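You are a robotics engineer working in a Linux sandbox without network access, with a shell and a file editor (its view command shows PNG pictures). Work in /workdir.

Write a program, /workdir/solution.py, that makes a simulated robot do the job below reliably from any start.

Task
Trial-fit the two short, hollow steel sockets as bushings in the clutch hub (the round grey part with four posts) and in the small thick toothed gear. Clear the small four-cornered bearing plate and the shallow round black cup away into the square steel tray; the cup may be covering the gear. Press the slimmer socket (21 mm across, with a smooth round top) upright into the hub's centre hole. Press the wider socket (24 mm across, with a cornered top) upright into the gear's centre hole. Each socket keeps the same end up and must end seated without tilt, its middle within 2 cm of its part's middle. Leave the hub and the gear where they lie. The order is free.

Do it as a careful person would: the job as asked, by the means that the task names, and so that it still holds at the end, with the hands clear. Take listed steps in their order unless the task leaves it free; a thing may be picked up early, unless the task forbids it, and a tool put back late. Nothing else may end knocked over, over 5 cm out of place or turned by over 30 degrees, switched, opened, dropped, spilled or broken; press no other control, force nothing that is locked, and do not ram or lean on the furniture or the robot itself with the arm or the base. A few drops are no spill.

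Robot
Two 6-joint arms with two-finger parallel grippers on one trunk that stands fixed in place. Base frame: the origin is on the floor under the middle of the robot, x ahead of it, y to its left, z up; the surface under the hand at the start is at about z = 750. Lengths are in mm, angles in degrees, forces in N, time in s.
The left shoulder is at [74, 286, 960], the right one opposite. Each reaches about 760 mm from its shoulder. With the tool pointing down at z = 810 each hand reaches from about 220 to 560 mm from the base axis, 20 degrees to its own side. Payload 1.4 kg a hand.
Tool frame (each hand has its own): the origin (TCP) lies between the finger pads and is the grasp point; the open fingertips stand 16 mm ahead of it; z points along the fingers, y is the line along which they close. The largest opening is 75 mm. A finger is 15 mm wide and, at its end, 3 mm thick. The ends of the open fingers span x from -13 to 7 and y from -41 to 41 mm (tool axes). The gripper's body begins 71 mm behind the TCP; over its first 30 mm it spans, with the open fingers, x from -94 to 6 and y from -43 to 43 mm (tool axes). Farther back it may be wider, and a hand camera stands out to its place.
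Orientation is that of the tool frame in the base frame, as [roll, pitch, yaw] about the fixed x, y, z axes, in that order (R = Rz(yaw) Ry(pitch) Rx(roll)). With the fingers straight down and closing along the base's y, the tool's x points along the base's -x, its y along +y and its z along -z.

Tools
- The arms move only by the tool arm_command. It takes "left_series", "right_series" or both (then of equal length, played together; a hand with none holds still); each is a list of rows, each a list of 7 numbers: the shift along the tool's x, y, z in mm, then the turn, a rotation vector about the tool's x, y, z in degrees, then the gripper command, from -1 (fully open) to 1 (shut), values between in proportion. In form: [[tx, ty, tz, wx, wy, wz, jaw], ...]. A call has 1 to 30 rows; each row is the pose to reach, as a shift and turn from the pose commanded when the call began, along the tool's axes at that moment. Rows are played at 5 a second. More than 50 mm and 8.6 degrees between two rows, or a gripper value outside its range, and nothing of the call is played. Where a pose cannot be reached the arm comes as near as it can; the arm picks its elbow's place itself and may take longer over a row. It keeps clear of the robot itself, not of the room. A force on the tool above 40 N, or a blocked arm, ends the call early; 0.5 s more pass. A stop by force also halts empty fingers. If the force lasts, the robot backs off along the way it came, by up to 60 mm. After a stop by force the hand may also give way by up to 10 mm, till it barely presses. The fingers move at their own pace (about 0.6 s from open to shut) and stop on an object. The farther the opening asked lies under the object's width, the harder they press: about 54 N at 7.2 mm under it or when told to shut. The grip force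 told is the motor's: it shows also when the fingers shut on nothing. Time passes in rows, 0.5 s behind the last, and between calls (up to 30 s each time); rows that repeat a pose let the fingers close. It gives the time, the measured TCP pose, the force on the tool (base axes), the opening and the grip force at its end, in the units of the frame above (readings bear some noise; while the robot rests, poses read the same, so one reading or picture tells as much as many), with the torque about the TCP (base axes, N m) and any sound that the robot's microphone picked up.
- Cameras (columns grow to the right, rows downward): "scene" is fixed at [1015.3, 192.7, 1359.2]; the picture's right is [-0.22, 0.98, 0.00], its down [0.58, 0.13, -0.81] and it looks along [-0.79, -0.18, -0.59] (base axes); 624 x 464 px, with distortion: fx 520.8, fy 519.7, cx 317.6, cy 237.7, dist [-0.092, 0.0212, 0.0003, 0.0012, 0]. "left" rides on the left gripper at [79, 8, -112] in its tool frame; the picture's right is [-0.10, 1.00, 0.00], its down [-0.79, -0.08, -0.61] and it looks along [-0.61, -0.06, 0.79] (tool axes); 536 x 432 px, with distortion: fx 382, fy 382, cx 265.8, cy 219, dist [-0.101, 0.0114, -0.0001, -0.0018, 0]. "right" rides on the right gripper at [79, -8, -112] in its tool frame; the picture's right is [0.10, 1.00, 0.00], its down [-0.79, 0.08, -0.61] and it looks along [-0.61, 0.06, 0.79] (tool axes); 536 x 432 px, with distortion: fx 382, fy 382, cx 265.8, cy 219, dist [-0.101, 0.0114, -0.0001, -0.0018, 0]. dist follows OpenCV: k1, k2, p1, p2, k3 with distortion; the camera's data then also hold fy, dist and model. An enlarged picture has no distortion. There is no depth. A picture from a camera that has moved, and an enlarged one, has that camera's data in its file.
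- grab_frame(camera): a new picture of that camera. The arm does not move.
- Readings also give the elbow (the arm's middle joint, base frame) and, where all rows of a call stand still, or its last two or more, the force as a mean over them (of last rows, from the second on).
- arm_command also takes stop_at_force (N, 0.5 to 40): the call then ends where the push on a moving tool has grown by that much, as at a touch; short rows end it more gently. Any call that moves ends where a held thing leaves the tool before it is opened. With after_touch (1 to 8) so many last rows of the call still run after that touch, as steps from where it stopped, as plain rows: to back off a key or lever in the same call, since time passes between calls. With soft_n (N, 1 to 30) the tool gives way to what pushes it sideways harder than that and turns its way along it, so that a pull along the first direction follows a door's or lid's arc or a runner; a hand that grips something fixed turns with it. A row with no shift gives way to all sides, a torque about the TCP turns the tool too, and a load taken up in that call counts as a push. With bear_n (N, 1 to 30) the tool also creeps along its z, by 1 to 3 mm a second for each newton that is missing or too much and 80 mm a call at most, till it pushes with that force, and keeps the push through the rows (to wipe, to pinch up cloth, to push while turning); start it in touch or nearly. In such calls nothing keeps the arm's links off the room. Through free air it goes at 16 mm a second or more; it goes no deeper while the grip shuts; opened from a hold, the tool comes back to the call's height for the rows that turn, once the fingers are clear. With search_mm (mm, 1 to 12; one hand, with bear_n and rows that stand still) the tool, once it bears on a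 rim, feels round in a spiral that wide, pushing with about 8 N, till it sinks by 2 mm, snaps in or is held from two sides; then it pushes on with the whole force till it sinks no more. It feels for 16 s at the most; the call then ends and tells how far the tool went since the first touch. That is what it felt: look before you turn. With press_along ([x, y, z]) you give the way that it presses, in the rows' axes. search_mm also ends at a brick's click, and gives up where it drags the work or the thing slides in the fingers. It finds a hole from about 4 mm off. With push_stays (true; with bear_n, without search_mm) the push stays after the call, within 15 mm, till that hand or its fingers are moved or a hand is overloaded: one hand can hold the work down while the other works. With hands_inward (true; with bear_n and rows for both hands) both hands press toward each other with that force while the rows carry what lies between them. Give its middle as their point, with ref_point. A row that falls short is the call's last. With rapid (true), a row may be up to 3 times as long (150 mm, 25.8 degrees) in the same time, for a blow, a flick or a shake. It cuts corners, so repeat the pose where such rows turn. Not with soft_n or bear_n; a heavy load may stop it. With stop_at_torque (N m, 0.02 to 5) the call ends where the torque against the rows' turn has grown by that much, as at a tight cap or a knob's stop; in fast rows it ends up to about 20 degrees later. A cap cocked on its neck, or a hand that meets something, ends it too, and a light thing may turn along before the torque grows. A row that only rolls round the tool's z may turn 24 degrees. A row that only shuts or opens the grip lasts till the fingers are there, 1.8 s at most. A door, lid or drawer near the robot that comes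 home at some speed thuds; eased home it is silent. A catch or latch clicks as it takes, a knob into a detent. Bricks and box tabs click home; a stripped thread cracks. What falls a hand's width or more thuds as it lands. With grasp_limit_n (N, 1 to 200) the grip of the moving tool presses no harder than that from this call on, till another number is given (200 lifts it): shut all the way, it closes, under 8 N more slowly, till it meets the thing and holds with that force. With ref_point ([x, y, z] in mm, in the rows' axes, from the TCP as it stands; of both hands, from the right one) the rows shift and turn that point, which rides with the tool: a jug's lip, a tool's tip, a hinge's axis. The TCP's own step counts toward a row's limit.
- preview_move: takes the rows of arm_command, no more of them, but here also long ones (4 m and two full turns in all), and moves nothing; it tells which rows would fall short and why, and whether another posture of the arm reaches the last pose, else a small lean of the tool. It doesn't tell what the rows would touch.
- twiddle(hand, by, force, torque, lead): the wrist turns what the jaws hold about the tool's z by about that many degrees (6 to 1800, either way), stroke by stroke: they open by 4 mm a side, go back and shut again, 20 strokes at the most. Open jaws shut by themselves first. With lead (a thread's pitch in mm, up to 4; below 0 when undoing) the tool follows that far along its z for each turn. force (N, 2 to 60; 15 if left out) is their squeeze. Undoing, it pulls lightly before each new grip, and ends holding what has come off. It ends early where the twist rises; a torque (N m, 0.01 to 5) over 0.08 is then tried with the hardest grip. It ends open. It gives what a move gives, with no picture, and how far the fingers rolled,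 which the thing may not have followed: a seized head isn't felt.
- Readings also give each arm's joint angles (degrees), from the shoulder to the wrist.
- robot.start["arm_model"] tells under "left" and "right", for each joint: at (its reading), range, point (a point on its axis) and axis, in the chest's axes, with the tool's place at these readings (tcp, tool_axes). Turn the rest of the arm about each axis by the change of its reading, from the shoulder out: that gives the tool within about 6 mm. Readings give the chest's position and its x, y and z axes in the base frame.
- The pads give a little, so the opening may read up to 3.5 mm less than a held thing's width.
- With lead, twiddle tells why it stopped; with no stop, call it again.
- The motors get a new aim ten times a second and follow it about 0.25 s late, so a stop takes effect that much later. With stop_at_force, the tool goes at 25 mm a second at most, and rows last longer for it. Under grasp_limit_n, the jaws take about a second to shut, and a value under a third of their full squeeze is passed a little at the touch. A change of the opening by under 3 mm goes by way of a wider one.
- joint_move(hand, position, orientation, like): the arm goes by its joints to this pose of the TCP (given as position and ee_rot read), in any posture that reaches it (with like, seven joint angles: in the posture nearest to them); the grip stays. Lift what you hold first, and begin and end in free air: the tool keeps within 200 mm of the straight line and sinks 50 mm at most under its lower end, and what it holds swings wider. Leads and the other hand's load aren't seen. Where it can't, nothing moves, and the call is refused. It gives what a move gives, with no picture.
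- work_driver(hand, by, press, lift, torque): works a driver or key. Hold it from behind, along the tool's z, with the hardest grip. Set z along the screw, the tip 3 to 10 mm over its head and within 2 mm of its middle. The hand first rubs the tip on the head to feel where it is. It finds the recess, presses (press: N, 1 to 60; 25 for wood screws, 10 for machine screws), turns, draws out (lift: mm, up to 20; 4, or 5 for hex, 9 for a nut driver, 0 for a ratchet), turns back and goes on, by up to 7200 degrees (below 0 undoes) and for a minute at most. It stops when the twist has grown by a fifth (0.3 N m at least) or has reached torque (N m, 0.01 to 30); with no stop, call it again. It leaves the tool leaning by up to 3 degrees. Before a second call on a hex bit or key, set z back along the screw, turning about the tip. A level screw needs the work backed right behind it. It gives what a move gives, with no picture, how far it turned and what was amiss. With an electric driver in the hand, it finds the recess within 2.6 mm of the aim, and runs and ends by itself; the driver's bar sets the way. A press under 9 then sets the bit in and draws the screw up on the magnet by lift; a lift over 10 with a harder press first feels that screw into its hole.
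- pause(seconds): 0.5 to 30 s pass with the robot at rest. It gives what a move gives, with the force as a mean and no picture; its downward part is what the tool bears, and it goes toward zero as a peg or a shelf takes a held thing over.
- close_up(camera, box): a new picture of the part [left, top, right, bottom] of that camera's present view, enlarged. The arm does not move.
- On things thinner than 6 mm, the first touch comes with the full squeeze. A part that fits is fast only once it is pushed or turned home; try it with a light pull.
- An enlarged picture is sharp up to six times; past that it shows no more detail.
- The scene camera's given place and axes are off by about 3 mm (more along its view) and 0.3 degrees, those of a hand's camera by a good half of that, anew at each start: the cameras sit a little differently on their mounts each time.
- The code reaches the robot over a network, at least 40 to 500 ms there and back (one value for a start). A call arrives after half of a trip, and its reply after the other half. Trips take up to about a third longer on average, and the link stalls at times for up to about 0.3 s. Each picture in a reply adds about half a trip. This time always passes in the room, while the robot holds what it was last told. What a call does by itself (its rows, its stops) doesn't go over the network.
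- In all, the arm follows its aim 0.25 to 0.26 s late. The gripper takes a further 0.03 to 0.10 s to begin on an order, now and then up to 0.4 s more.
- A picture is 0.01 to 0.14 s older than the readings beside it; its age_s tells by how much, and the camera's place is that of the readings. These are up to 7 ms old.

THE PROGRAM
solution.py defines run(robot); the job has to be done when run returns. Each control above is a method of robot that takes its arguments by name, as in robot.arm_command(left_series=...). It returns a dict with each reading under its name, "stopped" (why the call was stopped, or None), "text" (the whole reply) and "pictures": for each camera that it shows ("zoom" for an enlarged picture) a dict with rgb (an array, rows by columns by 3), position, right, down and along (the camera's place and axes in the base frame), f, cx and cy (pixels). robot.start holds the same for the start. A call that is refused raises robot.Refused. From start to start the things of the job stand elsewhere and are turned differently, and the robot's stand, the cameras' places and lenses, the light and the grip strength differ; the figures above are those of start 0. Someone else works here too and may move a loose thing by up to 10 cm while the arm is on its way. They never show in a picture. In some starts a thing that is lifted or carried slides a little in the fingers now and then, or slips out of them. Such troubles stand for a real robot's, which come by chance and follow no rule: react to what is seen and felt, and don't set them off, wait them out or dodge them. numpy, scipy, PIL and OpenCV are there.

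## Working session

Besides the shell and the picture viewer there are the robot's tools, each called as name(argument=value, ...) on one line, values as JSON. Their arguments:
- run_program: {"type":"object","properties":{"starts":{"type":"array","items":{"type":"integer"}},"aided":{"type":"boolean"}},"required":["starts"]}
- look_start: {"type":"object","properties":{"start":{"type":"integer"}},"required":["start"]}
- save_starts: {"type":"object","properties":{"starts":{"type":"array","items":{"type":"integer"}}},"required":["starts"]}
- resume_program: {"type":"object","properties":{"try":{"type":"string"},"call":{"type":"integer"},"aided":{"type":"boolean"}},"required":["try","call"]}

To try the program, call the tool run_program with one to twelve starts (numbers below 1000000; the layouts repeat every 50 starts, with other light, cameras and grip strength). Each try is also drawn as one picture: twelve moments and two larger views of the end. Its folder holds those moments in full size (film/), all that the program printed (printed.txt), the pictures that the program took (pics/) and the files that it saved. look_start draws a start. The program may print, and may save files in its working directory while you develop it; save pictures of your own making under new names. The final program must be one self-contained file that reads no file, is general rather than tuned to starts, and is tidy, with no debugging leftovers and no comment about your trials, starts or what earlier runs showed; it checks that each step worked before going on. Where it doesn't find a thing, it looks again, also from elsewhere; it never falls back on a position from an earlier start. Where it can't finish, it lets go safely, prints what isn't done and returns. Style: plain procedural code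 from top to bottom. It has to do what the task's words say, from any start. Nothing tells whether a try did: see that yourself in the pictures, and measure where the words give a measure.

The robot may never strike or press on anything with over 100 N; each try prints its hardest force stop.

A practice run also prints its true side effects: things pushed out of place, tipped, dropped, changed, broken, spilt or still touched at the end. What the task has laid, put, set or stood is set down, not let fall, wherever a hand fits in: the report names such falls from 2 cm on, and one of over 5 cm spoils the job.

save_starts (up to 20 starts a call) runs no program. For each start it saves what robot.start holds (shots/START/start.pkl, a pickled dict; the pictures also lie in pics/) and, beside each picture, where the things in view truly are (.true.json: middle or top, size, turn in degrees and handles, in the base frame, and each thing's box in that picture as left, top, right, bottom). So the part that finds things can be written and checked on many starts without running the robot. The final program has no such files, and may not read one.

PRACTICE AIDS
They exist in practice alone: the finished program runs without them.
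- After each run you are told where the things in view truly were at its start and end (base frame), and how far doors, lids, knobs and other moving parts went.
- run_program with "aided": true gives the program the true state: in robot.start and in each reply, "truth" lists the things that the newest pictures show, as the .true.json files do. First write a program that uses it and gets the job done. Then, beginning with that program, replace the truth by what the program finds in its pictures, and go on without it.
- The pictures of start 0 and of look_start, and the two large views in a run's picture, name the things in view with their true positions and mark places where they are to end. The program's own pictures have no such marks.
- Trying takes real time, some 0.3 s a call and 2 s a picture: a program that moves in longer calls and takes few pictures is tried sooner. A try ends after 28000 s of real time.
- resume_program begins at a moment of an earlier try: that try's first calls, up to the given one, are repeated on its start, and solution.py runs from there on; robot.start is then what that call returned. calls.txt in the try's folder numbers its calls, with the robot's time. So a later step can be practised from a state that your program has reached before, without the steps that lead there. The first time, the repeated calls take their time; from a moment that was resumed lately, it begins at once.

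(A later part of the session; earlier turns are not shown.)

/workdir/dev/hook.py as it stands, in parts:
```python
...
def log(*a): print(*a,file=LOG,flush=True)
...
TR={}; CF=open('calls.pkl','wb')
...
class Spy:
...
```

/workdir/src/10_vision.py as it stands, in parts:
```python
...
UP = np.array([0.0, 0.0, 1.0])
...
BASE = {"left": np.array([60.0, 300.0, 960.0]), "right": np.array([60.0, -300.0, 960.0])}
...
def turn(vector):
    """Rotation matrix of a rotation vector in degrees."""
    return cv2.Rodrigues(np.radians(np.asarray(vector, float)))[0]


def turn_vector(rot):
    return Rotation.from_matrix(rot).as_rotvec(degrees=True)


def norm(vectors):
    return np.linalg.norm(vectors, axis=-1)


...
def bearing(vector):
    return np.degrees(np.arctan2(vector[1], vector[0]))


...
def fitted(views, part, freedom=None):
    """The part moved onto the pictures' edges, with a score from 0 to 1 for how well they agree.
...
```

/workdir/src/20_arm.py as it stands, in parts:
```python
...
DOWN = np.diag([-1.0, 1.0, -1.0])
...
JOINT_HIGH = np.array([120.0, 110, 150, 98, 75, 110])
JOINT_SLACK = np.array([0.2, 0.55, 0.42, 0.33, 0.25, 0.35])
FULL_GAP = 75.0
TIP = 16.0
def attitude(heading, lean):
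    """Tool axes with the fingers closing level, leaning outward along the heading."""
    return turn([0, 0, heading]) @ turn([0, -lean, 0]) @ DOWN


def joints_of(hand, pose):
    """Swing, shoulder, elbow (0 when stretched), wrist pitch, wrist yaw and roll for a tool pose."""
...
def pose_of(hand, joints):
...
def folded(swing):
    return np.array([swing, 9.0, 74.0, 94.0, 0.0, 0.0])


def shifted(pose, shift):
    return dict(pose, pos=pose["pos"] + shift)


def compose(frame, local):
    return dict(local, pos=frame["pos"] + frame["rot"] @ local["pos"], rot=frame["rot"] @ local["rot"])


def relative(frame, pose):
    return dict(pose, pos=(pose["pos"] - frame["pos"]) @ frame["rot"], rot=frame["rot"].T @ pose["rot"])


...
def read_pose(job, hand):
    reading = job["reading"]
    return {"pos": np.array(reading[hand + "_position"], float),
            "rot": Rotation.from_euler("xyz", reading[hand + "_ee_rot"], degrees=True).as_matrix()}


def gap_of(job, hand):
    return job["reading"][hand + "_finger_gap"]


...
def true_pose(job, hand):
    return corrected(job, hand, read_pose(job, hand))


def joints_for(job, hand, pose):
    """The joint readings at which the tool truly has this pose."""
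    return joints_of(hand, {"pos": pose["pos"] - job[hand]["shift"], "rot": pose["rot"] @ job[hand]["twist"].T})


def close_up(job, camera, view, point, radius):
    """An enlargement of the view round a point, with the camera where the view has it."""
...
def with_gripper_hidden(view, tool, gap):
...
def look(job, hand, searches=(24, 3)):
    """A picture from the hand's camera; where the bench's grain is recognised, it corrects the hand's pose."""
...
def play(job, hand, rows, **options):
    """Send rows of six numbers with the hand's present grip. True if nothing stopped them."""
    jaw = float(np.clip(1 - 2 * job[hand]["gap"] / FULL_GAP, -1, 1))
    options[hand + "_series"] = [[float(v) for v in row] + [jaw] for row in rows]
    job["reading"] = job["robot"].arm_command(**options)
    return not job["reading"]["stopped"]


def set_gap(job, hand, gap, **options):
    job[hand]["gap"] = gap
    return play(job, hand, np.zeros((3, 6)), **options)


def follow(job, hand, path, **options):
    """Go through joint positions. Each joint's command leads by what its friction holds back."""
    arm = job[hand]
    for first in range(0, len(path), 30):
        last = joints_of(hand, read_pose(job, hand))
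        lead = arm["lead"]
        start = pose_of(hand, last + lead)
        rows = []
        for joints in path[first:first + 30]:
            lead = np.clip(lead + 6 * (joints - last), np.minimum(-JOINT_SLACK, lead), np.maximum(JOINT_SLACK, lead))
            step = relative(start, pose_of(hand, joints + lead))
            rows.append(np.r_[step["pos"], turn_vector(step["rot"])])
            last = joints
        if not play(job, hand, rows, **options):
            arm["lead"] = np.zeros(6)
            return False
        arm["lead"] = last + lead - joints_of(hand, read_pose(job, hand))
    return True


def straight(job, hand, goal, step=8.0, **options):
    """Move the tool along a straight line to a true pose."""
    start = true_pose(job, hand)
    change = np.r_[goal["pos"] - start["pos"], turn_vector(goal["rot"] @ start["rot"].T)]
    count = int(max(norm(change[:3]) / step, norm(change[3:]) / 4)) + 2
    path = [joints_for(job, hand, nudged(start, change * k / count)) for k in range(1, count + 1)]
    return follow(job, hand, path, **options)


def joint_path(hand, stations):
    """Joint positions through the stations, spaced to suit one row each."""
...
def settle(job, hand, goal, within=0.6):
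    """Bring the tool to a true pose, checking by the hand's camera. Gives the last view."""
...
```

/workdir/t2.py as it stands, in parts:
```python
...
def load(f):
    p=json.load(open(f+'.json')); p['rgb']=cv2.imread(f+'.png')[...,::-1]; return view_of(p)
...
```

```bash
cd /workdir && grep STEP runs/011_start0/log.txt; cat runs/011_start0/printed.txt | tail
```

```text
STEP 0.20 [ 0.12 -0.02 -0.14  0.08 -0.01 -0.02] [-0.01 -0.03 -0.22 -0.04  0.01  0.01]
STEP 0.40 [ 0.28  0.07 -0.04  0.19 -0.03  0.12] [ 0.01 -0.03 -0.2  -0.02 -0.01  0.11]
STEP 0.60 [ 0.32  0.01 -0.12  0.4   0.24  0.38] [ 0.02 -0.05 -0.18  0.31  0.19  0.36]
STEP 0.80 [0.42 0.03 0.02 0.73 0.4  0.77] [ 0.15 -0.05 -0.07  0.49  0.28  0.72]
STEP 1.00 [0.76 0.03 0.09 0.7  0.41 0.74] [ 0.44 -0.05 -0.07  0.46  0.34  0.8 ]
STEP 1.20 [0.86 0.06 0.1  0.71 0.6  0.84] [ 0.59 -0.02 -0.02  0.5   0.44  0.79]
STEP 1.40 [1.14 0.19 0.75 1.34 0.77 1.15] [0.88 0.09 0.61 1.09 0.59 1.  ]
STEP 1.60 [1.23 0.32 0.92 1.51 0.96 1.17] [0.99 0.22 0.74 1.18 0.82 1.08]
STEP 1.80 [1.55 0.47 0.88 1.44 1.02 1.54] [1.25 0.38 0.75 1.18 0.95 1.48]
STEP 2.00 [1.7  0.73 1.18 1.72 1.39 1.69] [1.55 0.56 0.94 1.31 1.17 1.48]
STEP 2.00 [1.71 0.69 1.14 1.62 1.4  1.68] [1.51 0.56 0.93 1.28 1.23 1.55]
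STEP 2.00 [1.71 0.7  1.17 1.64 1.4  1.69] [1.54 0.56 0.95 1.3  1.21 1.53]
STEP 1.80 [1.73 0.6  1.12 1.47 1.22 1.66] [1.54 0.61 1.02 1.25 1.21 1.58]
STEP 1.60 [1.52 0.69 1.21 1.58 1.3  1.77] [1.54 0.59 0.99 1.22 1.2  1.58]
STEP 1.40 [1.46 0.64 1.11 1.41 1.23 1.54] [1.46 0.57 0.93 1.16 1.26 1.58]
STEP 1.20 [1.4  0.67 1.16 1.51 1.02 1.5 ] [1.45 0.56 0.94 1.18 1.02 1.39]
STEP 1.00 [1.22 0.59 0.86 1.16 0.75 1.27] [1.26 0.56 0.76 0.97 0.77 1.24]
STEP 0.80 [0.81 0.61 0.89 1.07 0.77 1.09] [0.82 0.58 0.79 0.9  0.77 1.13]
STEP 0.60 [0.7  0.63 0.82 1.05 0.5  0.6 ] [0.71 0.56 0.66 0.85 0.58 0.57]
STEP 0.40 [0.52 0.37 0.39 0.65 0.33 0.48] [0.51 0.35 0.33 0.59 0.36 0.56]
STEP 0.20 [0.16 0.29 0.13 0.38 0.33 0.53] [0.11 0.26 0.04 0.28 0.37 0.58]
STEP 0.00 [0.08 0.24 0.13 0.4  0.04 0.32] [ 0.02  0.14 -0.    0.26  0.09  0.39]
STEP -0.20 [-0.14 -0.14 -0.31  0.03 -0.11 -0.06] [-0.23 -0.2  -0.43 -0.08 -0.1   0.06]
STEP -0.40 [-0.19 -0.28 -0.32  0.02 -0.5  -0.11] [-0.25 -0.34 -0.43 -0.06 -0.4   0.03]
STEP -0.60 [-0.69 -0.54 -0.54 -0.23 -0.47 -0.21] [-0.79 -0.55 -0.54 -0.25 -0.4  -0.08]
STEP -0.80 [-0.74 -0.73 -0.87 -0.59 -0.75 -0.36] [-0.81 -0.78 -0.86 -0.54 -0.7  -0.2 ]
STEP -0.80 [-0.74 -0.74 -0.91 -0.62 -0.75 -0.36] [-0.82 -0.78 -0.86 -0.52 -0.69 -0.2 ]
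STEP -0.80 [-0.74 -0.74 -0.91 -0.62 -0.75 -0.36] [-0.82 -0.78 -0.86 -0.52 -0.7  -0.21]
STEP -0.60 [-0.65 -0.77 -0.94 -0.62 -0.75 -0.45] [-0.79 -0.85 -0.94 -0.57 -0.76 -0.42]
STEP -0.40 [-0.56 -0.75 -0.87 -0.58 -0.75 -0.44] [-0.83 -0.82 -0.9  -0.55 -0.71 -0.35]
STEP -0.20 [-0.52 -0.73 -0.74 -0.14 -0.48 -0.17] [-0.81 -0.83 -0.84 -0.26 -0.54 -0.14]
STEP 0.00 [-0.33 -0.71 -0.75 -0.18 -0.48 -0.27] [-0.67 -0.84 -0.84 -0.25 -0.57 -0.18]
STEP 0.20 [-0.15 -0.73 -0.5  -0.   -0.38 -0.05] [-0.52 -0.83 -0.6  -0.07 -0.43  0.06]
STEP 0.40 [ 0.08 -0.66 -0.43  0.23 -0.11  0.12] [-0.3  -0.79 -0.48  0.15 -0.18  0.19]
STEP 0.60 [ 0.38 -0.73 -0.33  0.3  -0.02  0.42] [ 0.04 -0.8  -0.41  0.22 -0.11  0.44]
STEP 0.80 [ 0.46 -0.39  0.06  0.66  0.16  0.44] [ 0.17 -0.55 -0.08  0.47  0.03  0.4 ]
STEP 1.00 [ 0.63 -0.34  0.15  0.84  0.32  0.86] [ 0.36 -0.5  -0.03  0.54  0.21  0.8 ]
STEP 1.20 [ 0.86 -0.13  0.21  0.91  0.71  0.83] [ 0.61 -0.23  0.11  0.67  0.51  0.75]
STEP -0.80 [-0.74 -0.48 -0.55 -0.32 -0.75 -0.65] 
STEP -0.80 [-0.72 -0.59 -0.66 -0.33 -0.75 -0.57] 
STEP 1.20 [ 0.89 -0.22  0.22  0.9   0.62  0.81] 
STEP 1.20 [ 0.92 -0.26  0.13  0.75  0.62  0.88] 
STEP -0.80 [-0.8  -0.73 -0.94 -0.76 -0.74 -0.6 ] 
STEP -0.80 [-0.81 -0.77 -0.96 -0.74 -0.74 -0.59] 
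STEP 1.20 [1.04 0.13 0.71 1.21 0.32 0.56] 
STEP 1.20 [1.03 0.06 0.62 1.1  0.33 0.57] 
STEP -0.80 [-0.68 -0.6  -0.73 -0.38 -0.66 -0.42] 
STEP -0.80 [-0.68 -0.61 -0.72 -0.36 -0.66 -0.42] 
```

```bash
cd /workdir && cat > dev/exp3.py <<'EOF'
def run(robot):
    robot=Spy(robot); job=pickle.load(open('/workdir/runs/007_start0/wide.pkl','rb')); job['robot']=robot; h='right'
    np.set_printoptions(precision=2); held=job['held']
    straight(job,h,shifted(true_pose(job,h),[0,0,12]));straight(job,h,shifted(true_pose(job,h),[-70,-20,0])); look(job,h)
    straight(job,h,shifted(true_pose(job,h),[0,0,-35]),3); look(job,h)
    q0=joints_of(h,read_pose(job,h)); t0=joints_of(h,true_pose(job,h)); a=q0+job[h]['lead']; a0=a.copy(); b0=compose(true_pose(job,h),held)['pos']
    def step(d,n=3,see=True):
        nonlocal a
        rows=[]
        for k in range(1,n+1):
            s=relative(pose_of(h,a),pose_of(h,a+d*k/n)); rows.append(np.r_[s['pos'],turn_vector(s['rot'])])
        play(job,h,rows+rows[-1:]*3); a=a+d
        if see: look(job,h,(8,))
        log('STEP',a-a0,(joints_of(h,read_pose(job,h))-q0),(joints_of(h,true_pose(job,h))-t0),compose(true_pose(job,h),held)['pos']-b0,job['reading'][h+'_mean force'],job['reading'][h+'_wrist_torque'])
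    E=np.eye(6)
    for k in range(3): step(np.array([0,1,0.4,0.4,0,0]))
    for j,m in((3,1.5),(4,1.5),(0,0.5),(2,0.5)):
        for s in(1,1,-1,-1,-1,-1,1,1): step(E[j]*m*s)
EOF
cat src/10_vision.py src/20_arm.py dev/hook.py dev/exp3.py > solution.py
```

```text
(no output)
```

resume_program(try="007_start0", call=100, aided=true)

```text
start 0: the program ran to its end; ended at 169 s after 75 calls; force stops 0; side effects: socket is still touched; picture: runs/012_start0/film.png
truly, at the start (base frame, mm): clutch lifter plate middle [600.0, -31.0, 756.0], turned -90.0 degrees; steel soaking tray middle [378.0, 172.0, 770.0], turned 34.0 degrees; socket middle [286.0, -55.0, 764.0], turned -41.0 degrees; clutch hub middle [429.0, -39.0, 766.0], turned 176.0 degrees; oil spinner cup middle [410.0, -160.0, 772.0], turned -90.0 degrees; socket middle [291.0, -195.0, 764.0], turned 52.0 degrees; primary drive gear middle [410.0, -160.0, 757.0], turned -90.0 degrees; wire brush middle [315.0, -520.0, 770.0], turned 88.0 degrees; used clutch spring middle [638.0, -157.0, 762.0], turned -123.0 degrees; used clutch spring middle [648.0, -141.0, 762.0], turned -123.0 degrees; used clutch spring middle [658.0, -125.0, 762.0], turned -123.0 degrees; blue plastic scraper middle [424.0, -494.0, 761.0], turned 85.0 degrees; low round stool middle [616.0, 303.0, 833.0], turned -90.0 degrees
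truly, at the end (base frame, mm): clutch lifter plate middle [600.0, -31.0, 756.0], turned -90.0 degrees; steel soaking tray middle [378.0, 172.0, 770.0], turned 34.0 degrees; socket middle [286.0, -55.0, 764.0], turned -41.0 degrees; clutch hub middle [429.0, -39.0, 766.0], turned 176.0 degrees; oil spinner cup middle [363.0, 142.0, 761.0], turned -55.0 degrees; socket middle [337.0, -179.0, 764.0], turned 49.0 degrees; primary drive gear middle [410.0, -160.0, 757.0], turned -90.0 degrees; used clutch spring middle [638.0, -157.0, 762.0], turned -123.0 degrees; wire brush middle [315.0, -520.0, 770.0], turned 88.0 degrees; used clutch spring middle [648.0, -141.0, 762.0], turned -123.0 degrees; used clutch spring middle [658.0, -125.0, 762.0], turned -123.0 degrees; blue plastic scraper middle [424.0, -494.0, 761.0], turned 85.0 degrees; used clutch spring middle [690.0, -127.0, 770.0], turned -90.0 degrees; black side panel middle [703.0, -199.0, 762.0], turned -90.0 degrees; clutch flange bolt middle [717.0, -216.0, 757.0], turned 75.0 degrees; socket extension bar middle [694.0, 2.0, 763.0], turned -90.0 degrees
```

```bash
cd /workdir && grep STEP runs/012_start0/log.txt | tr -s ' '; cat runs/012_start0/printed.txt | tail
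```

```text
STEP [0. 1. 0.4 0.4 0. 0. ] [ 0.04 0.02 -0.01 0.08 -0.1 -0.04] [-0.01 0.04 -0.05 0.06 0.01 0.02] [-0.07 -0.04 -0.04] [-0.03, 0.4, 6.89] [0.05, -0.08, 0.03]
STEP [0. 2. 0.8 0.8 0. 0. ] [-0.02 0.4 -0.56 0.75 -0.03 0.02] [-0. 0.4 -0.56 0.64 0.01 0.02] [-0.2 -0.11 -0.05] [2.2, 1.33, 10.32] [0.05, -0.16, 0.03]
STEP [0. 3. 1.2 1.2 0. 0. ] [ 0.16 0.42 -0.53 0.8 -0.12 -0.06] [ 0. 0.48 -0.65 0.75 -0.01 -0.04] [-0.33 -0.13 -0.11] [3.51, 1.08, 14.37] [0.11, -0.25, 0.01]
STEP [0. 3. 1.2 2.7 0. 0. ] [ 0.03 0.69 -0.9 1.41 -0.14 -0.03] [ 0. 0.7 -0.94 1.09 0. -0.02] [-0.46 -0.17 -0.15] [1.31, 0.11, 14.24] [0.07, -0.25, -0.01]
STEP [0. 3. 1.2 4.2 0. 0. ] [ 0.07 0.64 -0.82 1.57 -0.15 -0.07] [ 0. 0.68 -0.92 1.11 0. -0.04] [-0.64 -0.25 -0.13] [3.7, 1.6, 12.2] [0.08, -0.33, 0.0]
STEP [0. 3. 1.2 2.7 0. 0. ] [ 0.14 0.69 -0.9 1.51 -0.15 -0.04] [-0. 0.79 -1.07 1.28 0.02 0. ] [-0.73 -0.28 -0.14] [3.05, 0.99, 13.71] [0.07, -0.25, -0.03]
STEP [0. 3. 1.2 1.2 0. 0. ] [-0.01 0.68 -0.89 1.31 -0.04 0.01] [ 0.01 0.71 -0.95 1.17 -0.01 -0.04] [-0.86 -0.31 -0.13] [0.15, -0.07, 14.09] [0.1, -0.26, -0.04]
STEP [ 0. 3. 1.2 -0.3 0. 0. ] [ 0.04 0.58 -0.72 1.04 -0.03 -0.04] [ 0.02 0.54 -0.7 0.93 -0.02 -0.05] [-0.93 -0.33 -0.12] [1.55, 0.33, 15.66] [0.11, -0.24, 0.01]
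STEP [ 0. 3. 1.2 -1.8 0. 0. ] [-0.06 0.53 -0.63 0.9 -0.03 -0.05] [-0.01 0.51 -0.64 0.86 0.04 0.04] [-0.94 -0.37 -0.16] [2.6, 1.38, 15.78] [0.03, -0.15, 0.0]
STEP [ 0. 3. 1.2 -0.3 0. 0. ] [ 0.06 0.46 -0.54 0.88 -0.03 0.03] [ 0. 0.43 -0.53 0.76 0.01 -0.01] [-1.02 -0.38 -0.14] [2.05, 0.55, 15.12] [0.06, -0.2, 0.01]
STEP [0. 3. 1.2 1.2 0. 0. ] [ 0.12 0.56 -0.69 1.12 -0.14 -0.02] [ 0. 0.6 -0.77 1.02 0.02 -0.01] [-1.1 -0.41 -0.18] [2.24, 0.32, 14.55] [0.07, -0.25, 0.0]
STEP [0. 3. 1.2 1.2 1.5 0. ] [ 0.1 0.6 -0.69 1.1 0.16 -0. ] [-0.06 0.6 -0.77 1.06 0.13 0.06] [-1.22 -0.45 -0.14] [3.72, 0.8, 13.96] [0.01, -0.29, 0.01]
STEP [0. 3. 1.2 1.2 3. 0. ] [-0.07 0.75 -0.92 1.39 0.54 0.17] [-0.23 0.66 -0.85 1.17 0.45 0.24] [-1.4 -0.4 -0.14] [0.36, -0.88, 15.07] [-0.06, -0.36, 0.05]
STEP [0. 3. 1.2 1.2 1.5 0. ] [-0.02 0.73 -0.89 1.37 0.44 0.12] [-0.24 0.66 -0.84 1.19 0.47 0.19] [-1.56 -0.43 -0.14] [0.65, -0.83, 14.75] [0.0, -0.31, 0.06]
STEP [0. 3. 1.2 1.2 0. 0. ] [-0.04 0.61 -0.71 1.21 0.25 0.14] [-0.17 0.62 -0.76 1.12 0.36 0.17] [-1.67 -0.49 -0.18] [3.98, 1.36, 14.74] [0.1, -0.28, 0.03]
STEP [ 0. 3. 1.2 1.2 -1.5 0. ] [ 0.02 0.58 -0.65 1.17 -0.25 0.07] [ 0.03 0.61 -0.74 1.11 0.01 -0.04] [-1.75 -0.52 -0.21] [2.71, 1.29, 14.36] [0.16, -0.24, 0.05]
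STEP [ 0. 3. 1.2 1.2 -3. 0. ] [ 0.13 0.62 -0.74 1.29 -0.64 -0.13] [ 0.21 0.62 -0.75 1.14 -0.3 -0.19] [-1.83 -0.58 -0.2 ] [0.27, 0.79, 14.84] [0.28, -0.17, -0.06]
STEP [ 0. 3. 1.2 1.2 -1.5 0. ] [ 0.11 0.6 -0.7 1.27 -0.54 -0.11] [ 0.21 0.61 -0.75 1.17 -0.3 -0.2 ] [-1.93 -0.66 -0.17] [2.75, 1.75, 14.64] [0.2, -0.21, -0.01]
STEP [0. 3. 1.2 1.2 0. 0. ] [ 0.15 0.68 -0.79 1.41 -0.25 -0.06] [ 0.12 0.7 -0.88 1.32 -0.14 -0.08] [-1.99 -0.7 -0.16] [0.48, -0.12, 14.68] [0.14, -0.27, 0.02]
STEP [0.5 3. 1.2 1.2 0. 0. ] [ 0.31 0.7 -0.83 1.42 -0.25 -0.02] [ 0.12 0.7 -0.85 1.3 -0.14 -0.05] [-2.07 -0.71 -0.21] [3.71, 0.46, 14.11] [0.14, -0.24, -0.05]
STEP [1. 3. 1.2 1.2 0. 0. ] [ 0.43 0.68 -0.81 1.41 -0.35 -0.04] [ 0.26 0.71 -0.87 1.35 -0.33 -0.09] [-2.19 -0.7 -0.17] [4.2, -0.29, 15.04] [0.21, -0.22, 0.01]
STEP [0.5 3. 1.2 1.2 0. 0. ] [ 0.4 0.68 -0.78 1.38 -0.35 -0.01] [ 0.28 0.66 -0.79 1.27 -0.35 -0.1 ] [-2.32 -0.69 -0.21] [4.54, 0.83, 14.68] [0.13, -0.23, -0.04]
STEP [0. 3. 1.2 1.2 0. 0. ] [ 0.17 0.69 -0.76 1.36 -0.35 -0.07] [ 0.28 0.66 -0.79 1.3 -0.35 -0.12] [-2.4 -0.71 -0.2 ] [3.01, 1.62, 14.88] [0.12, -0.25, 0.0]
STEP [-0.5 3. 1.2 1.2 0. 0. ] [ 0.01 0.69 -0.76 1.36 -0.24 -0.11] [ 0.15 0.69 -0.83 1.34 -0.15 -0.1 ] [-2.46 -0.74 -0.21] [3.11, 2.19, 14.85] [0.1, -0.27, -0.01]
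STEP [-1. 3. 1.2 1.2 0. 0. ] [-0.3 0.64 -0.7 1.36 0.07 -0.2 ] [-0.16 0.67 -0.78 1.31 0.27 -0.19] [-2.53 -0.81 -0.23] [3.11, 2.59, 14.9] [0.07, -0.3, 0.02]
STEP [-0.5 3. 1.2 1.2 0. 0. ] [-0.27 0.72 -0.8 1.49 0.16 -0.13] [-0.14 0.61 -0.71 1.27 0.22 -0.29] [-2.68 -0.9 -0.17] [3.0, 1.5, 14.79] [0.12, -0.25, 0.06]
STEP [0. 3. 1.2 1.2 0. 0. ] [-0.03 0.7 -0.8 1.5 0.16 -0.17] [-0.16 0.63 -0.73 1.3 0.26 -0.22] [-2.74 -0.95 -0.19] [2.77, 0.63, 14.66] [0.15, -0.26, 0.02]
STEP [0. 3. 1.7 1.2 0. 0. ] [-0.05 0.57 -0.61 1.34 0.16 -0.15] [-0.15 0.58 -0.62 1.2 0.25 -0.23] [-2.84 -0.97 -0.27] [4.06, 1.4, 14.92] [0.13, -0.27, 0.03]
STEP [0. 3. 2.2 1.2 0. 0. ] [-0.06 0.51 -0.5 1.29 0.16 -0.14] [-0.14 0.43 -0.42 1.01 0.22 -0.25] [-3.01 -1.04 -0.25] [4.44, 1.67, 15.98] [0.09, -0.29, 0.03]
STEP [0. 3. 1.7 1.2 0. 0. ] [-0.08 0.51 -0.49 1.29 0.16 -0.13] [-0.14 0.42 -0.39 1.02 0.23 -0.23] [-3.16 -1.12 -0.22] [2.78, 0.95, 15.1] [0.09, -0.3, 0.03]
STEP [0. 3. 1.2 1.2 0. 0. ] [ 0.01 0.71 -0.78 1.57 0.06 -0.21] [-0.15 0.66 -0.73 1.4 0.25 -0.2 ] [-3.27 -1.17 -0.25] [2.3, 0.54, 15.21] [0.13, -0.33, 0.04]
STEP [0. 3. 0.7 1.2 0. 0. ] [-0.14 0.78 -0.9 1.73 0.15 -0.17] [-0.15 0.77 -0.89 1.59 0.24 -0.18] [-3.35 -1.25 -0.23] [0.52, 0.15, 13.66] [0.08, -0.29, -0.05]
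STEP [0. 3. 0.2 1.2 0. 0. ] [-0.02 1.01 -1.25 2.04 0.15 -0.18] [-0.15 1.01 -1.22 1.97 0.26 -0.16] [-3.43 -1.26 -0.22] [0.54, -0.01, 12.62] [0.05, -0.28, 0.03]
STEP [0. 3. 0.7 1.2 0. 0. ] [-0.13 1.03 -1.26 2.13 0.14 -0.17] [-0.12 0.99 -1.21 1.98 0.19 -0.26] [-3.54 -1.27 -0.18] [3.11, 1.52, 13.89] [0.07, -0.29, -0.01]
STEP [0. 3. 1.2 1.2 0. 0. ] [ 0.02 0.89 -1.03 1.94 0.04 -0.13] [-0.13 0.87 -1.01 1.77 0.22 -0.2 ] [-3.61 -1.31 -0.24] [4.54, 1.33, 14.96] [0.15, -0.28, 0.06]
```

```bash
cd /workdir && python3 - <<'EOF'
s=open('src/20_arm.py').read()
a=s.index('def follow('); b=s.index('def straight(')
s=s[:a]+'''def strain(hand, joints, force):
    """How far each joint's command has to lie beyond the joint for the fingertips to give this force."""
    tips = [compose(pose_of(hand, q), {"pos": PUSH_POINT, "rot": DOWN})["pos"] for q in [joints, *(joints + np.eye(6))]]
    return (np.array(tips[1:]) - tips[0]) @ force / JOINT_STIFFNESS


def follow(job, hand, path, push=None, **options):
    """Go through joint positions. Each joint's command leads by what its friction holds back.

    push is the force to give at the end of a move that is meant to touch."""
    arm = job[hand]
    for first in range(0, len(path), 30):
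        begin = last = joints_of(hand, read_pose(job, hand))
        lead, piece = arm["lead"], path[first:first + 30]
        start = pose_of(hand, last + lead + arm["strain"])
        strains = np.linspace(arm["strain"], strain(hand, piece[-1], np.zeros(3) if push is None else push), len(piece) + 1)
        rows = []
        for joints, extra in zip(piece, strains[1:]):
            lead = np.clip(lead + 5 * (joints - last), -JOINT_SLACK, JOINT_SLACK)
            step = relative(start, pose_of(hand, joints + lead + extra))
            rows.append(np.r_[step["pos"], turn_vector(step["rot"])])
            last = joints
        if not play(job, hand, rows, **options):
            arm["lead"] = arm["strain"] = np.zeros(6)
            return False
        end = joints_of(hand, read_pose(job, hand))
        arm["lead"], arm["strain"] = last + lead - end, strains[-1]
        if push is None:
            dragged = (end - begin) * np.sign(lead) > 0.2
            arm["lead"] = np.where(dragged, 0.9 * np.sign(lead) * JOINT_SLACK, arm["lead"].clip(-JOINT_SLACK, JOINT_SLACK))
    return True


'''+s[b:]
s=s.replace('JOINT_SLACK = np.array([0.2, 0.55, 0.42, 0.33, 0.25, 0.35])','''JOINT_SLACK = np.array([0.2, 0.6, 0.36, 0.25, 0.3, 0.3])
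JOINT_STIFFNESS = np.array([24.4, 24.4, 24.4, 3.05, 3.05, 3.05])
PUSH_POINT = np.array([0.0, 0.0, 28.0])''')
open('src/20_arm.py','w').write(s)
EOF
cat > dev/exp4.py <<'EOF'
def go(job,h,pose,via=False):
    q=joints_of(h,read_pose(job,h)); g=joints_for(job,h,pose); follow(job,h,joint_path(h,[q]+[folded(g[0])]*via+[g]))
def at(h,p,lean,low):
    R=attitude(bearing(p-BASE[h]),lean); pos=np.r_[p[:2],0]-R@[-1,0,10]; pos[2]=low-(R@[7,0,TIP])[2]
    return dict(pos=pos,rot=R)
def run(robot):
    robot=Spy(robot); job=pickle.load(open('/workdir/runs/007_start0/wide.pkl','rb')); job['robot']=robot; h='right'; job[h]['strain']=np.zeros(6)
    held=job['held']; off=np.array([-9.4,-.7,0])
    for name,kind,top in(('wide','gear',14.8),('slim','hub',18.6)):
        if name=='slim':
            for k in range(2):
                p=np.r_[(TR[name]['centre']+off)[:2],750]; job[h]['gap']=45
                g=at(h,p,0,768); go(job,h,shifted(g,55*UP)); v=settle(job,h,shifted(g,22*UP),1.5); robot.grab_frame(camera='scene')
            z=close_up(job,h,v,p+14*UP,25)
            s=max((fitted([z],dict(kind='socket',pos=p+[a,b,0],rot=np.eye(3))) for a in(-2,0,2) for b in(-2,0,2)),key=lambda s:s['score']); log(name,s['pos'],p,s['score'],'pic',robot.pic)
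            g=at(h,s['pos'],0,768); v=settle(job,h,g); set_gap(job,h,0); look(job,h); held=relative(true_pose(job,h),s); held['pos'][1]=0
            straight(job,h,shifted(g,50*UP))
        G=np.r_[(TR[kind]['centre']+off)[:2],750]; F=turn([0,0,bearing(G-BASE[h])])
        def pose(p,lean):
            R=F@turn([0,-lean,0])@DOWN; return dict(pos=G+top*UP+F@p-R@held['pos'],rot=R)
        def show(tag):
            v=look(job,h,(8,)); s=compose(true_pose(job,h),held); z=close_up(job,h,v,s['pos']+5*UP,45); ge=fitted([z],fitted([z],dict(kind=kind,pos=G,rot=np.eye(3))))
            log('TOUCH',tag,(s['pos']-G-top*UP)@F,'axis',(s['rot'][:,2]@F*57.3)[:2],kind,((ge['pos']-G)@F)[:2],round(ge['score'],2),'Fz',job['reading'][h+'_ft_force'][2],TR[name]['centre'],TR[name]['tilt']); return ge
        go(job,h,pose([0,0,25 if name=='slim' else 12],0))
        log('RESUME',robot.n); pickle.dump(dict({k:v for k,v in job.items() if k!='robot'},held=held,off=off),open(name+'.pkl','wb'))
        for e in([0,2,0],[-1.5,-2,0],[0,0,0]):
            e=np.array(e)
            settle(job,h,pose(e+[3,0,7],15),1); G=show('above')['pos']
            straight(job,h,pose(e+[2,0,0],15),2,push=np.zeros(3)); show('down')
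            straight(job,h,pose(e+[0,0,-1],15),1,push=F@[-1.5,0,-2]); show('hook')
            straight(job,h,pose(e+[0,0,-3],0),1,push=F@[-1.5,0,-2]); show('right')
            straight(job,h,pose([0,0,-9],0),1,push=F@[0,0,-2]); show('in')
            straight(job,h,pose([0,0,-11],0),1,push=F@[0,0,-10]); show('press')
            straight(job,h,true_pose(job,h),push=np.zeros(3)); show('relax')
            if e.any(): straight(job,h,pose([0,0,12],0),3); G=show('out')['pos']
        set_gap(job,h,gap_of(job,h)+5); show('open'); straight(job,h,pose([0,0,40],0),3); show('left')
EOF
cat src/10_vision.py src/20_arm.py dev/hook.py dev/exp4.py > solution.py
```

```text
(no output)
```

resume_program(try="007_start0", call=100, aided=true)

```text
start 0: the program ran to its end; ended at 265 s after 226 calls; force stops 0; side effects: none; picture: runs/013_start0/film.png
truly, at the start (base frame, mm): clutch lifter plate middle [600.0, -31.0, 756.0], turned -90.0 degrees; steel soaking tray middle [378.0, 172.0, 770.0], turned 34.0 degrees; socket middle [286.0, -55.0, 764.0], turned -41.0 degrees; clutch hub middle [429.0, -39.0, 766.0], turned 176.0 degrees; oil spinner cup middle [410.0, -160.0, 772.0], turned -90.0 degrees; socket middle [291.0, -195.0, 764.0], turned 52.0 degrees; primary drive gear middle [410.0, -160.0, 757.0], turned -90.0 degrees; wire brush middle [315.0, -520.0, 770.0], turned 88.0 degrees; used clutch spring middle [638.0, -157.0, 762.0], turned -123.0 degrees; used clutch spring middle [648.0, -141.0, 762.0], turned -123.0 degrees; used clutch spring middle [658.0, -125.0, 762.0], turned -123.0 degrees; blue plastic scraper middle [424.0, -494.0, 761.0], turned 85.0 degrees; low round stool middle [616.0, 303.0, 833.0], turned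 -90.0 degrees
truly, at the end (base frame, mm): clutch lifter plate middle [600.0, -31.0, 756.0], turned -90.0 degrees; steel soaking tray middle [378.0, 172.0, 770.0], turned 34.0 degrees; socket middle [429.0, -39.0, 782.0], turned -54.0 degrees; clutch hub middle [428.0, -39.0, 766.0], turned 176.0 degrees; oil spinner cup middle [363.0, 142.0, 761.0], turned -55.0 degrees; socket middle [403.0, -164.0, 773.0], turned 39.0 degrees; primary drive gear middle [407.0, -161.0, 757.0], turned -89.0 degrees; used clutch spring middle [638.0, -157.0, 762.0], turned -123.0 degrees; used clutch spring middle [648.0, -141.0, 762.0], turned -123.0 degrees; used clutch spring middle [658.0, -125.0, 762.0], turned -123.0 degrees; socket extension bar middle [694.0, 2.0, 763.0], turned -90.0 degrees; used clutch spring middle [690.0, -127.0, 770.0], turned -90.0 degrees; small nut middle [654.0, 143.0, 752.0], turned -80.0 degrees; black side panel middle [703.0, -199.0, 762.0], turned -90.0 degrees; short steel bar middle [756.0, -44.0, 755.0], turned -90.0 degrees; clutch flange bolt middle [717.0, -216.0, 757.0], turned 75.0 degrees
```

```bash
cd /workdir && grep -E "TOUCH|RESUME|^slim" runs/013_start0/log.txt | tr -s ' '; cat runs/013_start0/printed.txt | tail
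```

```text
RESUME 1
TOUCH above [3.6 1.9 6.2] axis [-15. 0.2] gear [-0.2 -0.2] 0.71 Fz 0.0 [409.0, -157.0, 784.0] 15
TOUCH down [2.6 1.9 1.6] axis [-15. -0.] gear [ 0. -0.] 0.66 Fz 1.5 [408.0, -158.0, 780.0] 15
TOUCH hook [2.5 1.8 1.4] axis [-15.3 -0.1] gear [ 0.1 -0.4] 0.65 Fz 5.7 [408.0, -158.0, 779.0] 16
TOUCH right [0.3 1.8 0.2] axis [-0.6 -0.1] gear [-0.1 -0.1] 0.66 Fz 5.3 [409.0, -157.0, 779.0] 1
TOUCH in [-2.2 1.9 0. ] axis [ 0.5 -0.1] gear [-0.1 0.1] 0.66 Fz 5.8 [407.0, -158.0, 779.0] 0
TOUCH press [-2.1 2.1 -0.1] axis [ 0.4 -0.1] gear [-0.1 0.2] 0.65 Fz 15.4 [407.0, -158.0, 779.0] 0
TOUCH relax [-2.1 2. -0.1] axis [ 0.4 -0.3] gear [-0.1 0.2] 0.67 Fz 2.5 [407.0, -159.0, 779.0] 1
TOUCH out [-0.7 0. 10.4] axis [ 0.3 -0.4] gear [-0.1 0.2] 0.68 Fz -2.7 [409.0, -160.0, 789.0] 0
TOUCH above [ 3.8 -2. 8.8] axis [-15.1 -0.1] gear [ 0.1 -0.1] 0.76 Fz 0.1 [410.0, -161.0, 787.0] 15
TOUCH down [ 0.5 -1.3 0.1] axis [-15.1 -0. ] gear [-0.1 0. ] 0.66 Fz 0.6 [407.0, -162.0, 778.0] 15
TOUCH hook [-0.1 -1.3 -1.9] axis [-15.3 -0.1] gear [-1.2 -0.2] 0.65 Fz 3.5 [406.0, -162.0, 776.0] 16
TOUCH right [-0.9 -1.2 0.1] axis [-0.4 -0.1] gear [-1.2 -0.1] 0.66 Fz 4.9 [409.0, -161.0, 779.0] 0
TOUCH in [-0.8 -1.1 -0.1] axis [-0. 0.6] gear [-1.2 0.1] 0.68 Fz 6.7 [409.0, -161.0, 779.0] 1
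TOUCH press [-0.6 -1. -0.1] axis [-0.1 0.4] gear [-1.4 0.1] 0.68 Fz 15.5 [409.0, -161.0, 779.0] 0
TOUCH relax [-0.7 -1. 0. ] axis [-0.1 0.3] gear [-1.4 0. ] 0.69 Fz 3.4 [409.0, -161.0, 779.0] 0
TOUCH out [ 0.1 1. 10.2] axis [-0.1 -0.2] gear [-1.5 0.1] 0.68 Fz -2.3 [409.0, -159.0, 789.0] 0
TOUCH above [ 2.1 -0.5 7. ] axis [-14.8 -0. ] gear [ 0.2 -0.3] 0.7 Fz 1.8 [407.0, -161.0, 785.0] 15
TOUCH down [ 2.5 -0.2 -0.3] axis [-15. 0.1] gear [ 0.1 -0.1] 0.67 Fz 2.0 [407.0, -160.0, 778.0] 15
TOUCH hook [-0.1 -1. -1.8] axis [-14.9 0.3] gear [-1. 0.1] 0.64 Fz 0.9 [405.0, -162.0, 776.0] 15
TOUCH right [-2.1 -0.9 0.1] axis [0.2 0.3] gear [ 0.5 -0.2] 0.4 Fz 4.7 [407.0, -161.0, 779.0] 1
TOUCH in [-2.1 -0.7 0.1] axis [0.3 0.5] gear [ 0.4 -0.1] 0.41 Fz 7.4 [407.0, -161.0, 779.0] 1
TOUCH press [-1.8 -0.7 -0. ] axis [0.3 0.3] gear [ 0.3 -0. ] 0.42 Fz 16.1 [407.0, -161.0, 779.0] 0
TOUCH relax [-1.9 -0.8 0.1] axis [0.4 0.4] gear [0.4 0. ] 0.41 Fz 1.3 [407.0, -161.0, 779.0] 0
TOUCH open [-0.4 -0.9 -1.4] axis [0.2 0.3] gear [-2.5 0.3] 0.78 Fz 1.6 [403.0, -164.0, 773.0] 31
TOUCH left [ 0.4 -0.8 40.6] axis [-0. 0.4] gear [0.1 0.4] 0.56 Fz -2.0 [403.0, -164.0, 773.0] 31
slim [335.4 12.1 750. ] [332.6 8.3 750. ] 0.840744154903801 pic 70
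RESUME 126
TOUCH above [2.2 2.3 7.2] axis [-14.6 0.1] hub [ 1.3 -0.2] 0.67 Fz -0.1 [425.0, -39.0, 789.0] 15
TOUCH down [4.6 1.4 3.2] axis [-15.2 0.4] hub [-0. 0.1] 0.66 Fz 0.9 [429.0, -38.0, 785.0] 16
TOUCH hook [1.3 1.3 0.2] axis [-14.8 0.2] hub [0. 0.1] 0.69 Fz 3.3 [426.0, -40.0, 782.0] 15
TOUCH right [ 0.6 0.8 -0.1] axis [-0.6 0.2] hub [-0.3 0.1] 0.71 Fz 3.2 [428.0, -38.0, 782.0] 1
TOUCH in [ 0.7 0.7 -0.3] axis [0.1 0.1] hub [-0.4 0. ] 0.71 Fz 4.3 [429.0, -38.0, 782.0] 0
TOUCH press [ 0.9 0.9 -0.3] axis [0.1 0.3] hub [-0.4 0.2] 0.69 Fz 14.4 [429.0, -38.0, 782.0] 0
TOUCH relax [ 0.8 0.7 -0.3] axis [0.1 0.1] hub [-0.4 0.1] 0.7 Fz 1.6 [429.0, -38.0, 782.0] 0
TOUCH out [ 2.2 -0.2 10.1] axis [-0.1 0.1] hub [-0.2 0.1] 0.75 Fz -2.2 [430.0, -38.0, 792.0] 0
TOUCH above [ 0.7 -2. 7.4] axis [-14.6 0.1] hub [-0.4 -0. ] 0.68 Fz -0.7 [427.0, -43.0, 789.0] 15
TOUCH down [ 1.4 -1.5 2. ] axis [-15.2 0.2] hub [ 0. -0.1] 0.7 Fz 1.1 [427.0, -42.0, 784.0] 16
TOUCH hook [ 0.6 -0.7 0. ] axis [-15.2 -0. ] hub [-0.1 0. ] 0.67 Fz 2.7 [426.0, -42.0, 782.0] 16
TOUCH right [ 0.4 -0.6 -0.3] axis [-0.9 -0.1] hub [0.1 0. ] 0.69 Fz 3.7 [429.0, -40.0, 782.0] 1
TOUCH in [ 0.4 -0.8 -0.4] axis [-0. 0.3] hub [-0.1 -0. ] 0.71 Fz 5.3 [429.0, -40.0, 782.0] 1
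TOUCH press [ 0.4 -0.7 -0.4] axis [-0.3 0.4] hub [-0.2 -0. ] 0.7 Fz 14.2 [429.0, -40.0, 782.0] 1
TOUCH relax [ 0.4 -0.7 -0.4] axis [-0.2 0.4] hub [-0.2 0.1] 0.7 Fz -0.6 [429.0, -40.0, 782.0] 1
TOUCH out [-0.5 -0.6 8.3] axis [0.2 0.2] hub [-0.2 -0.1] 0.75 Fz -1.3 [428.0, -40.0, 791.0] 0
TOUCH above [ 3. -0.2 7. ] axis [-14.8 0.1] hub [0.2 0.2] 0.67 Fz 0.8 [428.0, -40.0, 789.0] 15
TOUCH down [ 1.8 -0.9 1.5] axis [-14.9 0.3] hub [ 0. -0.1] 0.69 Fz 1.2 [427.0, -41.0, 783.0] 15
TOUCH hook [ 0.8 -0.5 -0.2] axis [-14.9 0.4] hub [-0. 0.] 0.67 Fz 3.0 [426.0, -42.0, 782.0] 16
TOUCH right [ 0.4 -0.4 -0.3] axis [-0.6 0.4] hub [-0. 0.1] 0.71 Fz 3.6 [429.0, -40.0, 782.0] 1
TOUCH in [ 0.5 -0.5 -0.3] axis [-0. 0.4] hub [0. 0.2] 0.7 Fz 4.6 [429.0, -40.0, 782.0] 1
TOUCH press [ 0.6 -0.5 -0.3] axis [-0.1 0.1] hub [-0.1 -0.1] 0.7 Fz 13.6 [429.0, -40.0, 782.0] 1
TOUCH relax [ 0.5 -0.5 -0.3] axis [-0.3 0.1] hub [0.2 0.3] 0.7 Fz 2.3 [429.0, -40.0, 782.0] 1
TOUCH open [ 0. -0.5 -1.7] axis [-0.3 0. ] hub [-0.2 -0.1] 0.71 Fz 0.7 [429.0, -39.0, 782.0] 0
TOUCH left [-1.4 -0.1 39.3] axis [0.2 0.1] hub [-0.1 -0.1] 0.76 Fz -1.2 [429.0, -39.0, 782.0] 0
```

```bash
cd /workdir && cat > dev/exp2.py <<'EOF'
def run(robot):
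    robot=Spy(robot); job=pickle.load(open('/workdir/runs/007_start0/wide.pkl','rb')); job['robot']=robot; h='right'; job[h]['strain']=np.zeros(6)
    np.set_printoptions(precision=2)
    held=job['held']; G=np.array([400.6,-160.75,750]); hd=bearing(G-BASE[h]); F=turn([0,0,hd])
    def pose(p,tilt,to):
        R=F@turn(tilt*np.array([-np.sin(np.radians(to)),np.cos(np.radians(to)),0]))@DOWN; return dict(pos=G+F@p-R@held['pos'],rot=R)
    def show(tag):
        v=look(job,h,(8,)); s=compose(true_pose(job,h),held); ax=s['rot'][:,2]
        log('TOUCH',tag,np.round((s['pos']-G)@F,2),'dir %.0f tilt %.1f h %.2f'%(bearing(ax),np.degrees(np.arccos(ax[2])),(s['pos'][2]-750)/norm(ax[:2])),'F',job['reading'][h+'_ft_force'][2],TR['wide']['centre'],TR['wide']['tilt'],TR['wide']['yaw'],v.get('agreeing'))
    straight(job,h,pose([0,0,30],0,0)); straight(job,h,pose([-65,-45,30],0,0))
    for tilt,to in [(0,0)]+[(22,a) for a in range(0,360,15)]+[(0,0)]:
        straight(job,h,pose([-65,-45,10],tilt,to)); look(job,h)
        straight(job,h,pose([-65,-45,tilt/22*2-1],tilt,to),2,push=np.array([0,0,-2.])); show((tilt,to)); straight(job,h,pose([-65,-45,10],tilt,to))
EOF
cat src/10_vision.py src/20_arm.py dev/hook.py dev/exp2.py > solution.py
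```

```text
(no output)
```

resume_program(try="007_start0", call=100, aided=true)

```text
start 0: the program ran to its end; ended at 217 s after 132 calls; force stops 0; side effects: socket is still touched; picture: runs/014_start0/film.png
truly, at the start (base frame, mm): clutch lifter plate middle [600.0, -31.0, 756.0], turned -90.0 degrees; steel soaking tray middle [378.0, 172.0, 770.0], turned 34.0 degrees; socket middle [286.0, -55.0, 764.0], turned -41.0 degrees; clutch hub middle [429.0, -39.0, 766.0], turned 176.0 degrees; oil spinner cup middle [410.0, -160.0, 772.0], turned -90.0 degrees; socket middle [291.0, -195.0, 764.0], turned 52.0 degrees; primary drive gear middle [410.0, -160.0, 757.0], turned -90.0 degrees; wire brush middle [315.0, -520.0, 770.0], turned 88.0 degrees; used clutch spring middle [638.0, -157.0, 762.0], turned -123.0 degrees; used clutch spring middle [648.0, -141.0, 762.0], turned -123.0 degrees; used clutch spring middle [658.0, -125.0, 762.0], turned -123.0 degrees; blue plastic scraper middle [424.0, -494.0, 761.0], turned 85.0 degrees; low round stool middle [616.0, 303.0, 833.0], turned -90.0 degrees
truly, at the end (base frame, mm): clutch lifter plate middle [600.0, -31.0, 756.0], turned -90.0 degrees; steel soaking tray middle [378.0, 172.0, 770.0], turned 34.0 degrees; socket middle [286.0, -55.0, 764.0], turned -41.0 degrees; clutch hub middle [429.0, -39.0, 766.0], turned 176.0 degrees; oil spinner cup middle [363.0, 142.0, 761.0], turned -55.0 degrees; socket middle [366.0, -224.0, 774.0], turned 49.0 degrees; primary drive gear middle [410.0, -160.0, 757.0], turned -90.0 degrees; wire brush middle [315.0, -520.0, 770.0], turned 88.0 degrees; used clutch spring middle [638.0, -157.0, 762.0], turned -123.0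 degrees; used clutch spring middle [648.0, -141.0, 762.0], turned -123.0 degrees; blue plastic scraper middle [424.0, -494.0, 761.0], turned 85.0 degrees; used clutch spring middle [658.0, -125.0, 762.0], turned -123.0 degrees; black side panel middle [703.0, -199.0, 762.0], turned -90.0 degrees; used clutch spring middle [690.0, -127.0, 770.0], turned -90.0 degrees; clutch flange bolt middle [717.0, -216.0, 757.0], turned 75.0 degrees; clutch flange bolt middle [733.0, -205.0, 757.0], turned 64.0 degrees
```

```bash
cd /workdir && grep -E "TOUCH|RESUME|^slim" runs/014_start0/log.txt | tr -s ' '; cat runs/014_start0/printed.txt | tail
```

```text
TOUCH (0, 0) [-65.66 -46.83 0.26] dir 109 tilt 0.2 h 87.33 F 4.4 [367.0, -227.0, 764.0] 0 50.0 109
TOUCH (22, 0) [-62.85 -43.93 3.2 ] dir 22 tilt 22.0 h 8.53 F 4.2 [373.0, -221.0, 766.0] 22 51.0 101
TOUCH (22, 15) [-61.74 -44.53 3.47] dir 38 tilt 21.2 h 9.60 F 4.7 [374.0, -220.0, 766.0] 21 50.0 104
TOUCH (22, 30) [-61.54 -44.68 3.65] dir 55 tilt 21.4 h 10.00 F 3.8 [373.0, -219.0, 766.0] 21 49.0 96
TOUCH (22, 45) [-64.65 -43.89 3.93] dir 68 tilt 21.9 h 10.51 F 2.6 [369.0, -219.0, 766.0] 22 48.0 110
TOUCH (22, 60) [-62.19 -44.37 3.64] dir 84 tilt 21.8 h 9.82 F 5.1 [370.0, -218.0, 766.0] 22 47.0 110
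TOUCH (22, 75) [-64.13 -43.43 3.43] dir 99 tilt 21.6 h 9.31 F 3.8 [367.0, -218.0, 766.0] 22 47.0 130
TOUCH (22, 90) [-64.45 -43.66 3.92] dir 114 tilt 22.0 h 10.45 F 4.4 [365.0, -219.0, 766.0] 22 48.0 145
TOUCH (22, 105) [-64.28 -44.93 4.19] dir 128 tilt 22.1 h 11.12 F 6.1 [365.0, -221.0, 766.0] 22 49.0 156
TOUCH (22, 120) [-64.8 -42.82 4.07] dir 144 tilt 21.7 h 10.99 F 6.7 [363.0, -220.0, 766.0] 22 50.0 157
TOUCH (22, 135) [-66.85 -46.24 3.84] dir 157 tilt 21.9 h 10.30 F 8.6 [361.0, -225.0, 766.0] 22 51.0 161
TOUCH (22, 150) [-66.69 -45.02 3.21] dir 173 tilt 21.7 h 8.70 F 8.6 [361.0, -225.0, 766.0] 22 52.0 153
TOUCH (22, 165) [-67.84 -43.91 2.88] dir -172 tilt 21.6 h 7.82 F 7.2 [359.0, -226.0, 765.0] 22 51.0 151
TOUCH (22, 180) [-69.05 -45.2 3.23] dir -157 tilt 21.5 h 8.81 F 9.3 [359.0, -229.0, 766.0] 22 51.0 144
TOUCH (22, 195) [-68.72 -44.96 3.5 ] dir -142 tilt 21.6 h 9.52 F 7.9 [360.0, -229.0, 766.0] 22 50.0 132
TOUCH (22, 210) [-65.79 -45.84 3.53] dir -128 tilt 21.6 h 9.60 F 5.8 [364.0, -230.0, 766.0] 22 49.0 131
TOUCH (22, 225) [-65.59 -45.39 3.4 ] dir -113 tilt 22.1 h 9.03 F 5.4 [365.0, -230.0, 766.0] 22 48.0 119
TOUCH (22, 240) [-64.44 -46.09 2.91] dir -98 tilt 22.0 h 7.78 F 4.5 [368.0, -231.0, 766.0] 22 47.0 118
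TOUCH (22, 255) [-63.63 -45.19 2.45] dir -84 tilt 22.3 h 6.47 F 5.2 [369.0, -230.0, 765.0] 22 47.0 112
TOUCH (22, 270) [-60.52 -47.09 2.93] dir -70 tilt 21.5 h 8.00 F 4.0 [374.0, -230.0, 766.0] 21 48.0 100
TOUCH (22, 285) [-62.87 -47.27 3.39] dir -53 tilt 21.6 h 9.21 F 3.4 [373.0, -230.0, 766.0] 21 48.0 108
TOUCH (22, 300) [-62.03 -44.83 3.43] dir -39 tilt 21.7 h 9.30 F 6.8 [374.0, -227.0, 766.0] 22 50.0 115
TOUCH (22, 315) [-61.57 -46.68 3.32] dir -24 tilt 21.1 h 9.22 F 5.6 [376.0, -227.0, 766.0] 21 50.0 98
TOUCH (22, 330) [-62.91 -44.29 3.11] dir -8 tilt 21.9 h 8.36 F 4.4 [374.0, -224.0, 766.0] 22 51.0 101
TOUCH (22, 345) [-62.56 -45.79 2.81] dir 7 tilt 21.1 h 7.80 F 4.7 [375.0, -224.0, 765.0] 21 51.0 92
TOUCH (0, 0) [-64.7 -43.79 0.23] dir 169 tilt 0.1 h 133.88 F 4.4 [367.0, -224.0, 764.0] 0 49.0 103
```

```bash
cd /workdir && cat > dev/exp2.py <<'EOF'
def run(robot):
    robot=Spy(robot); job=pickle.load(open('/workdir/runs/007_start0/wide.pkl','rb')); job['robot']=robot; h='right'; job[h]['strain']=np.zeros(6)
    held=job['held']; log('TOUCH held',held['pos']); held['pos'][1]=0; name,kind,top='wide','gear',15.05
    G=np.array([400.6,-160.75,750]); F=turn([0,0,bearing(G-BASE[h])])
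    def pose(p,lean,yaw=0):
        R=F@turn([0,-lean,0])@turn([0,0,yaw])@DOWN; return dict(pos=G+top*UP+F@p-R@held['pos'],rot=R)
    def show(tag):
        nonlocal G
        v=look(job,h,(8,)); s=compose(true_pose(job,h),held); z=close_up(job,h,v,s['pos']+5*UP,45); z=with_gripper_hidden(z,true_pose(job,h),gap_of(job,h))
        ge=max((fitted([z],dict(kind=kind,pos=G+[a,b,0],rot=np.eye(3))) for a,b in((0,0),(2,0),(-2,0),(0,2),(0,-2))),key=lambda g:g['score']); G=ge['pos']
        log('TOUCH',tag,(s['pos']-G-top*UP)@F,'axis',(s['rot'][:,2]@F*57.3)[:2],kind,G[:2],round(ge['score'],2),'Fz',job['reading'][h+'_ft_force'][2],TR[name]['centre'],TR[name]['tilt'],TR[name]['yaw'],TR[kind]['yaw']); return s['pos'][2]-750-top
    settle(job,h,pose([3,0,7],15),1); show('above')
    straight(job,h,pose([2,0,0],15),2,push=np.zeros(3)); show('down')
    straight(job,h,pose([1,0,-2],15),1,push=F@[-1,0,-2]); show('hook')
    straight(job,h,pose([0,0,-2],4),1,push=F@[-1,0,-2]); show('right')
    for yaw in list(range(-3,-34,-3))+list(range(-30,31,3)):
        straight(job,h,pose([0,0,-2],4,yaw),1,push=F@[-1,0,-3])
        if show(yaw)<-2: break
    straight(job,h,pose([0,0,-9],0,yaw),1,push=F@[0,0,-2]); show('in')
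    straight(job,h,pose([0,0,-11],0,yaw),1,push=F@[0,0,-10]); show('press')
    straight(job,h,pose([0,0,-11],0,yaw),1,push=F@[0,0,-25]); show('press')
    straight(job,h,true_pose(job,h),push=np.zeros(3)); show('relax')
EOF
cat src/10_vision.py src/20_arm.py dev/hook.py dev/exp2.py > solution.py
```

```text
(no output)
```

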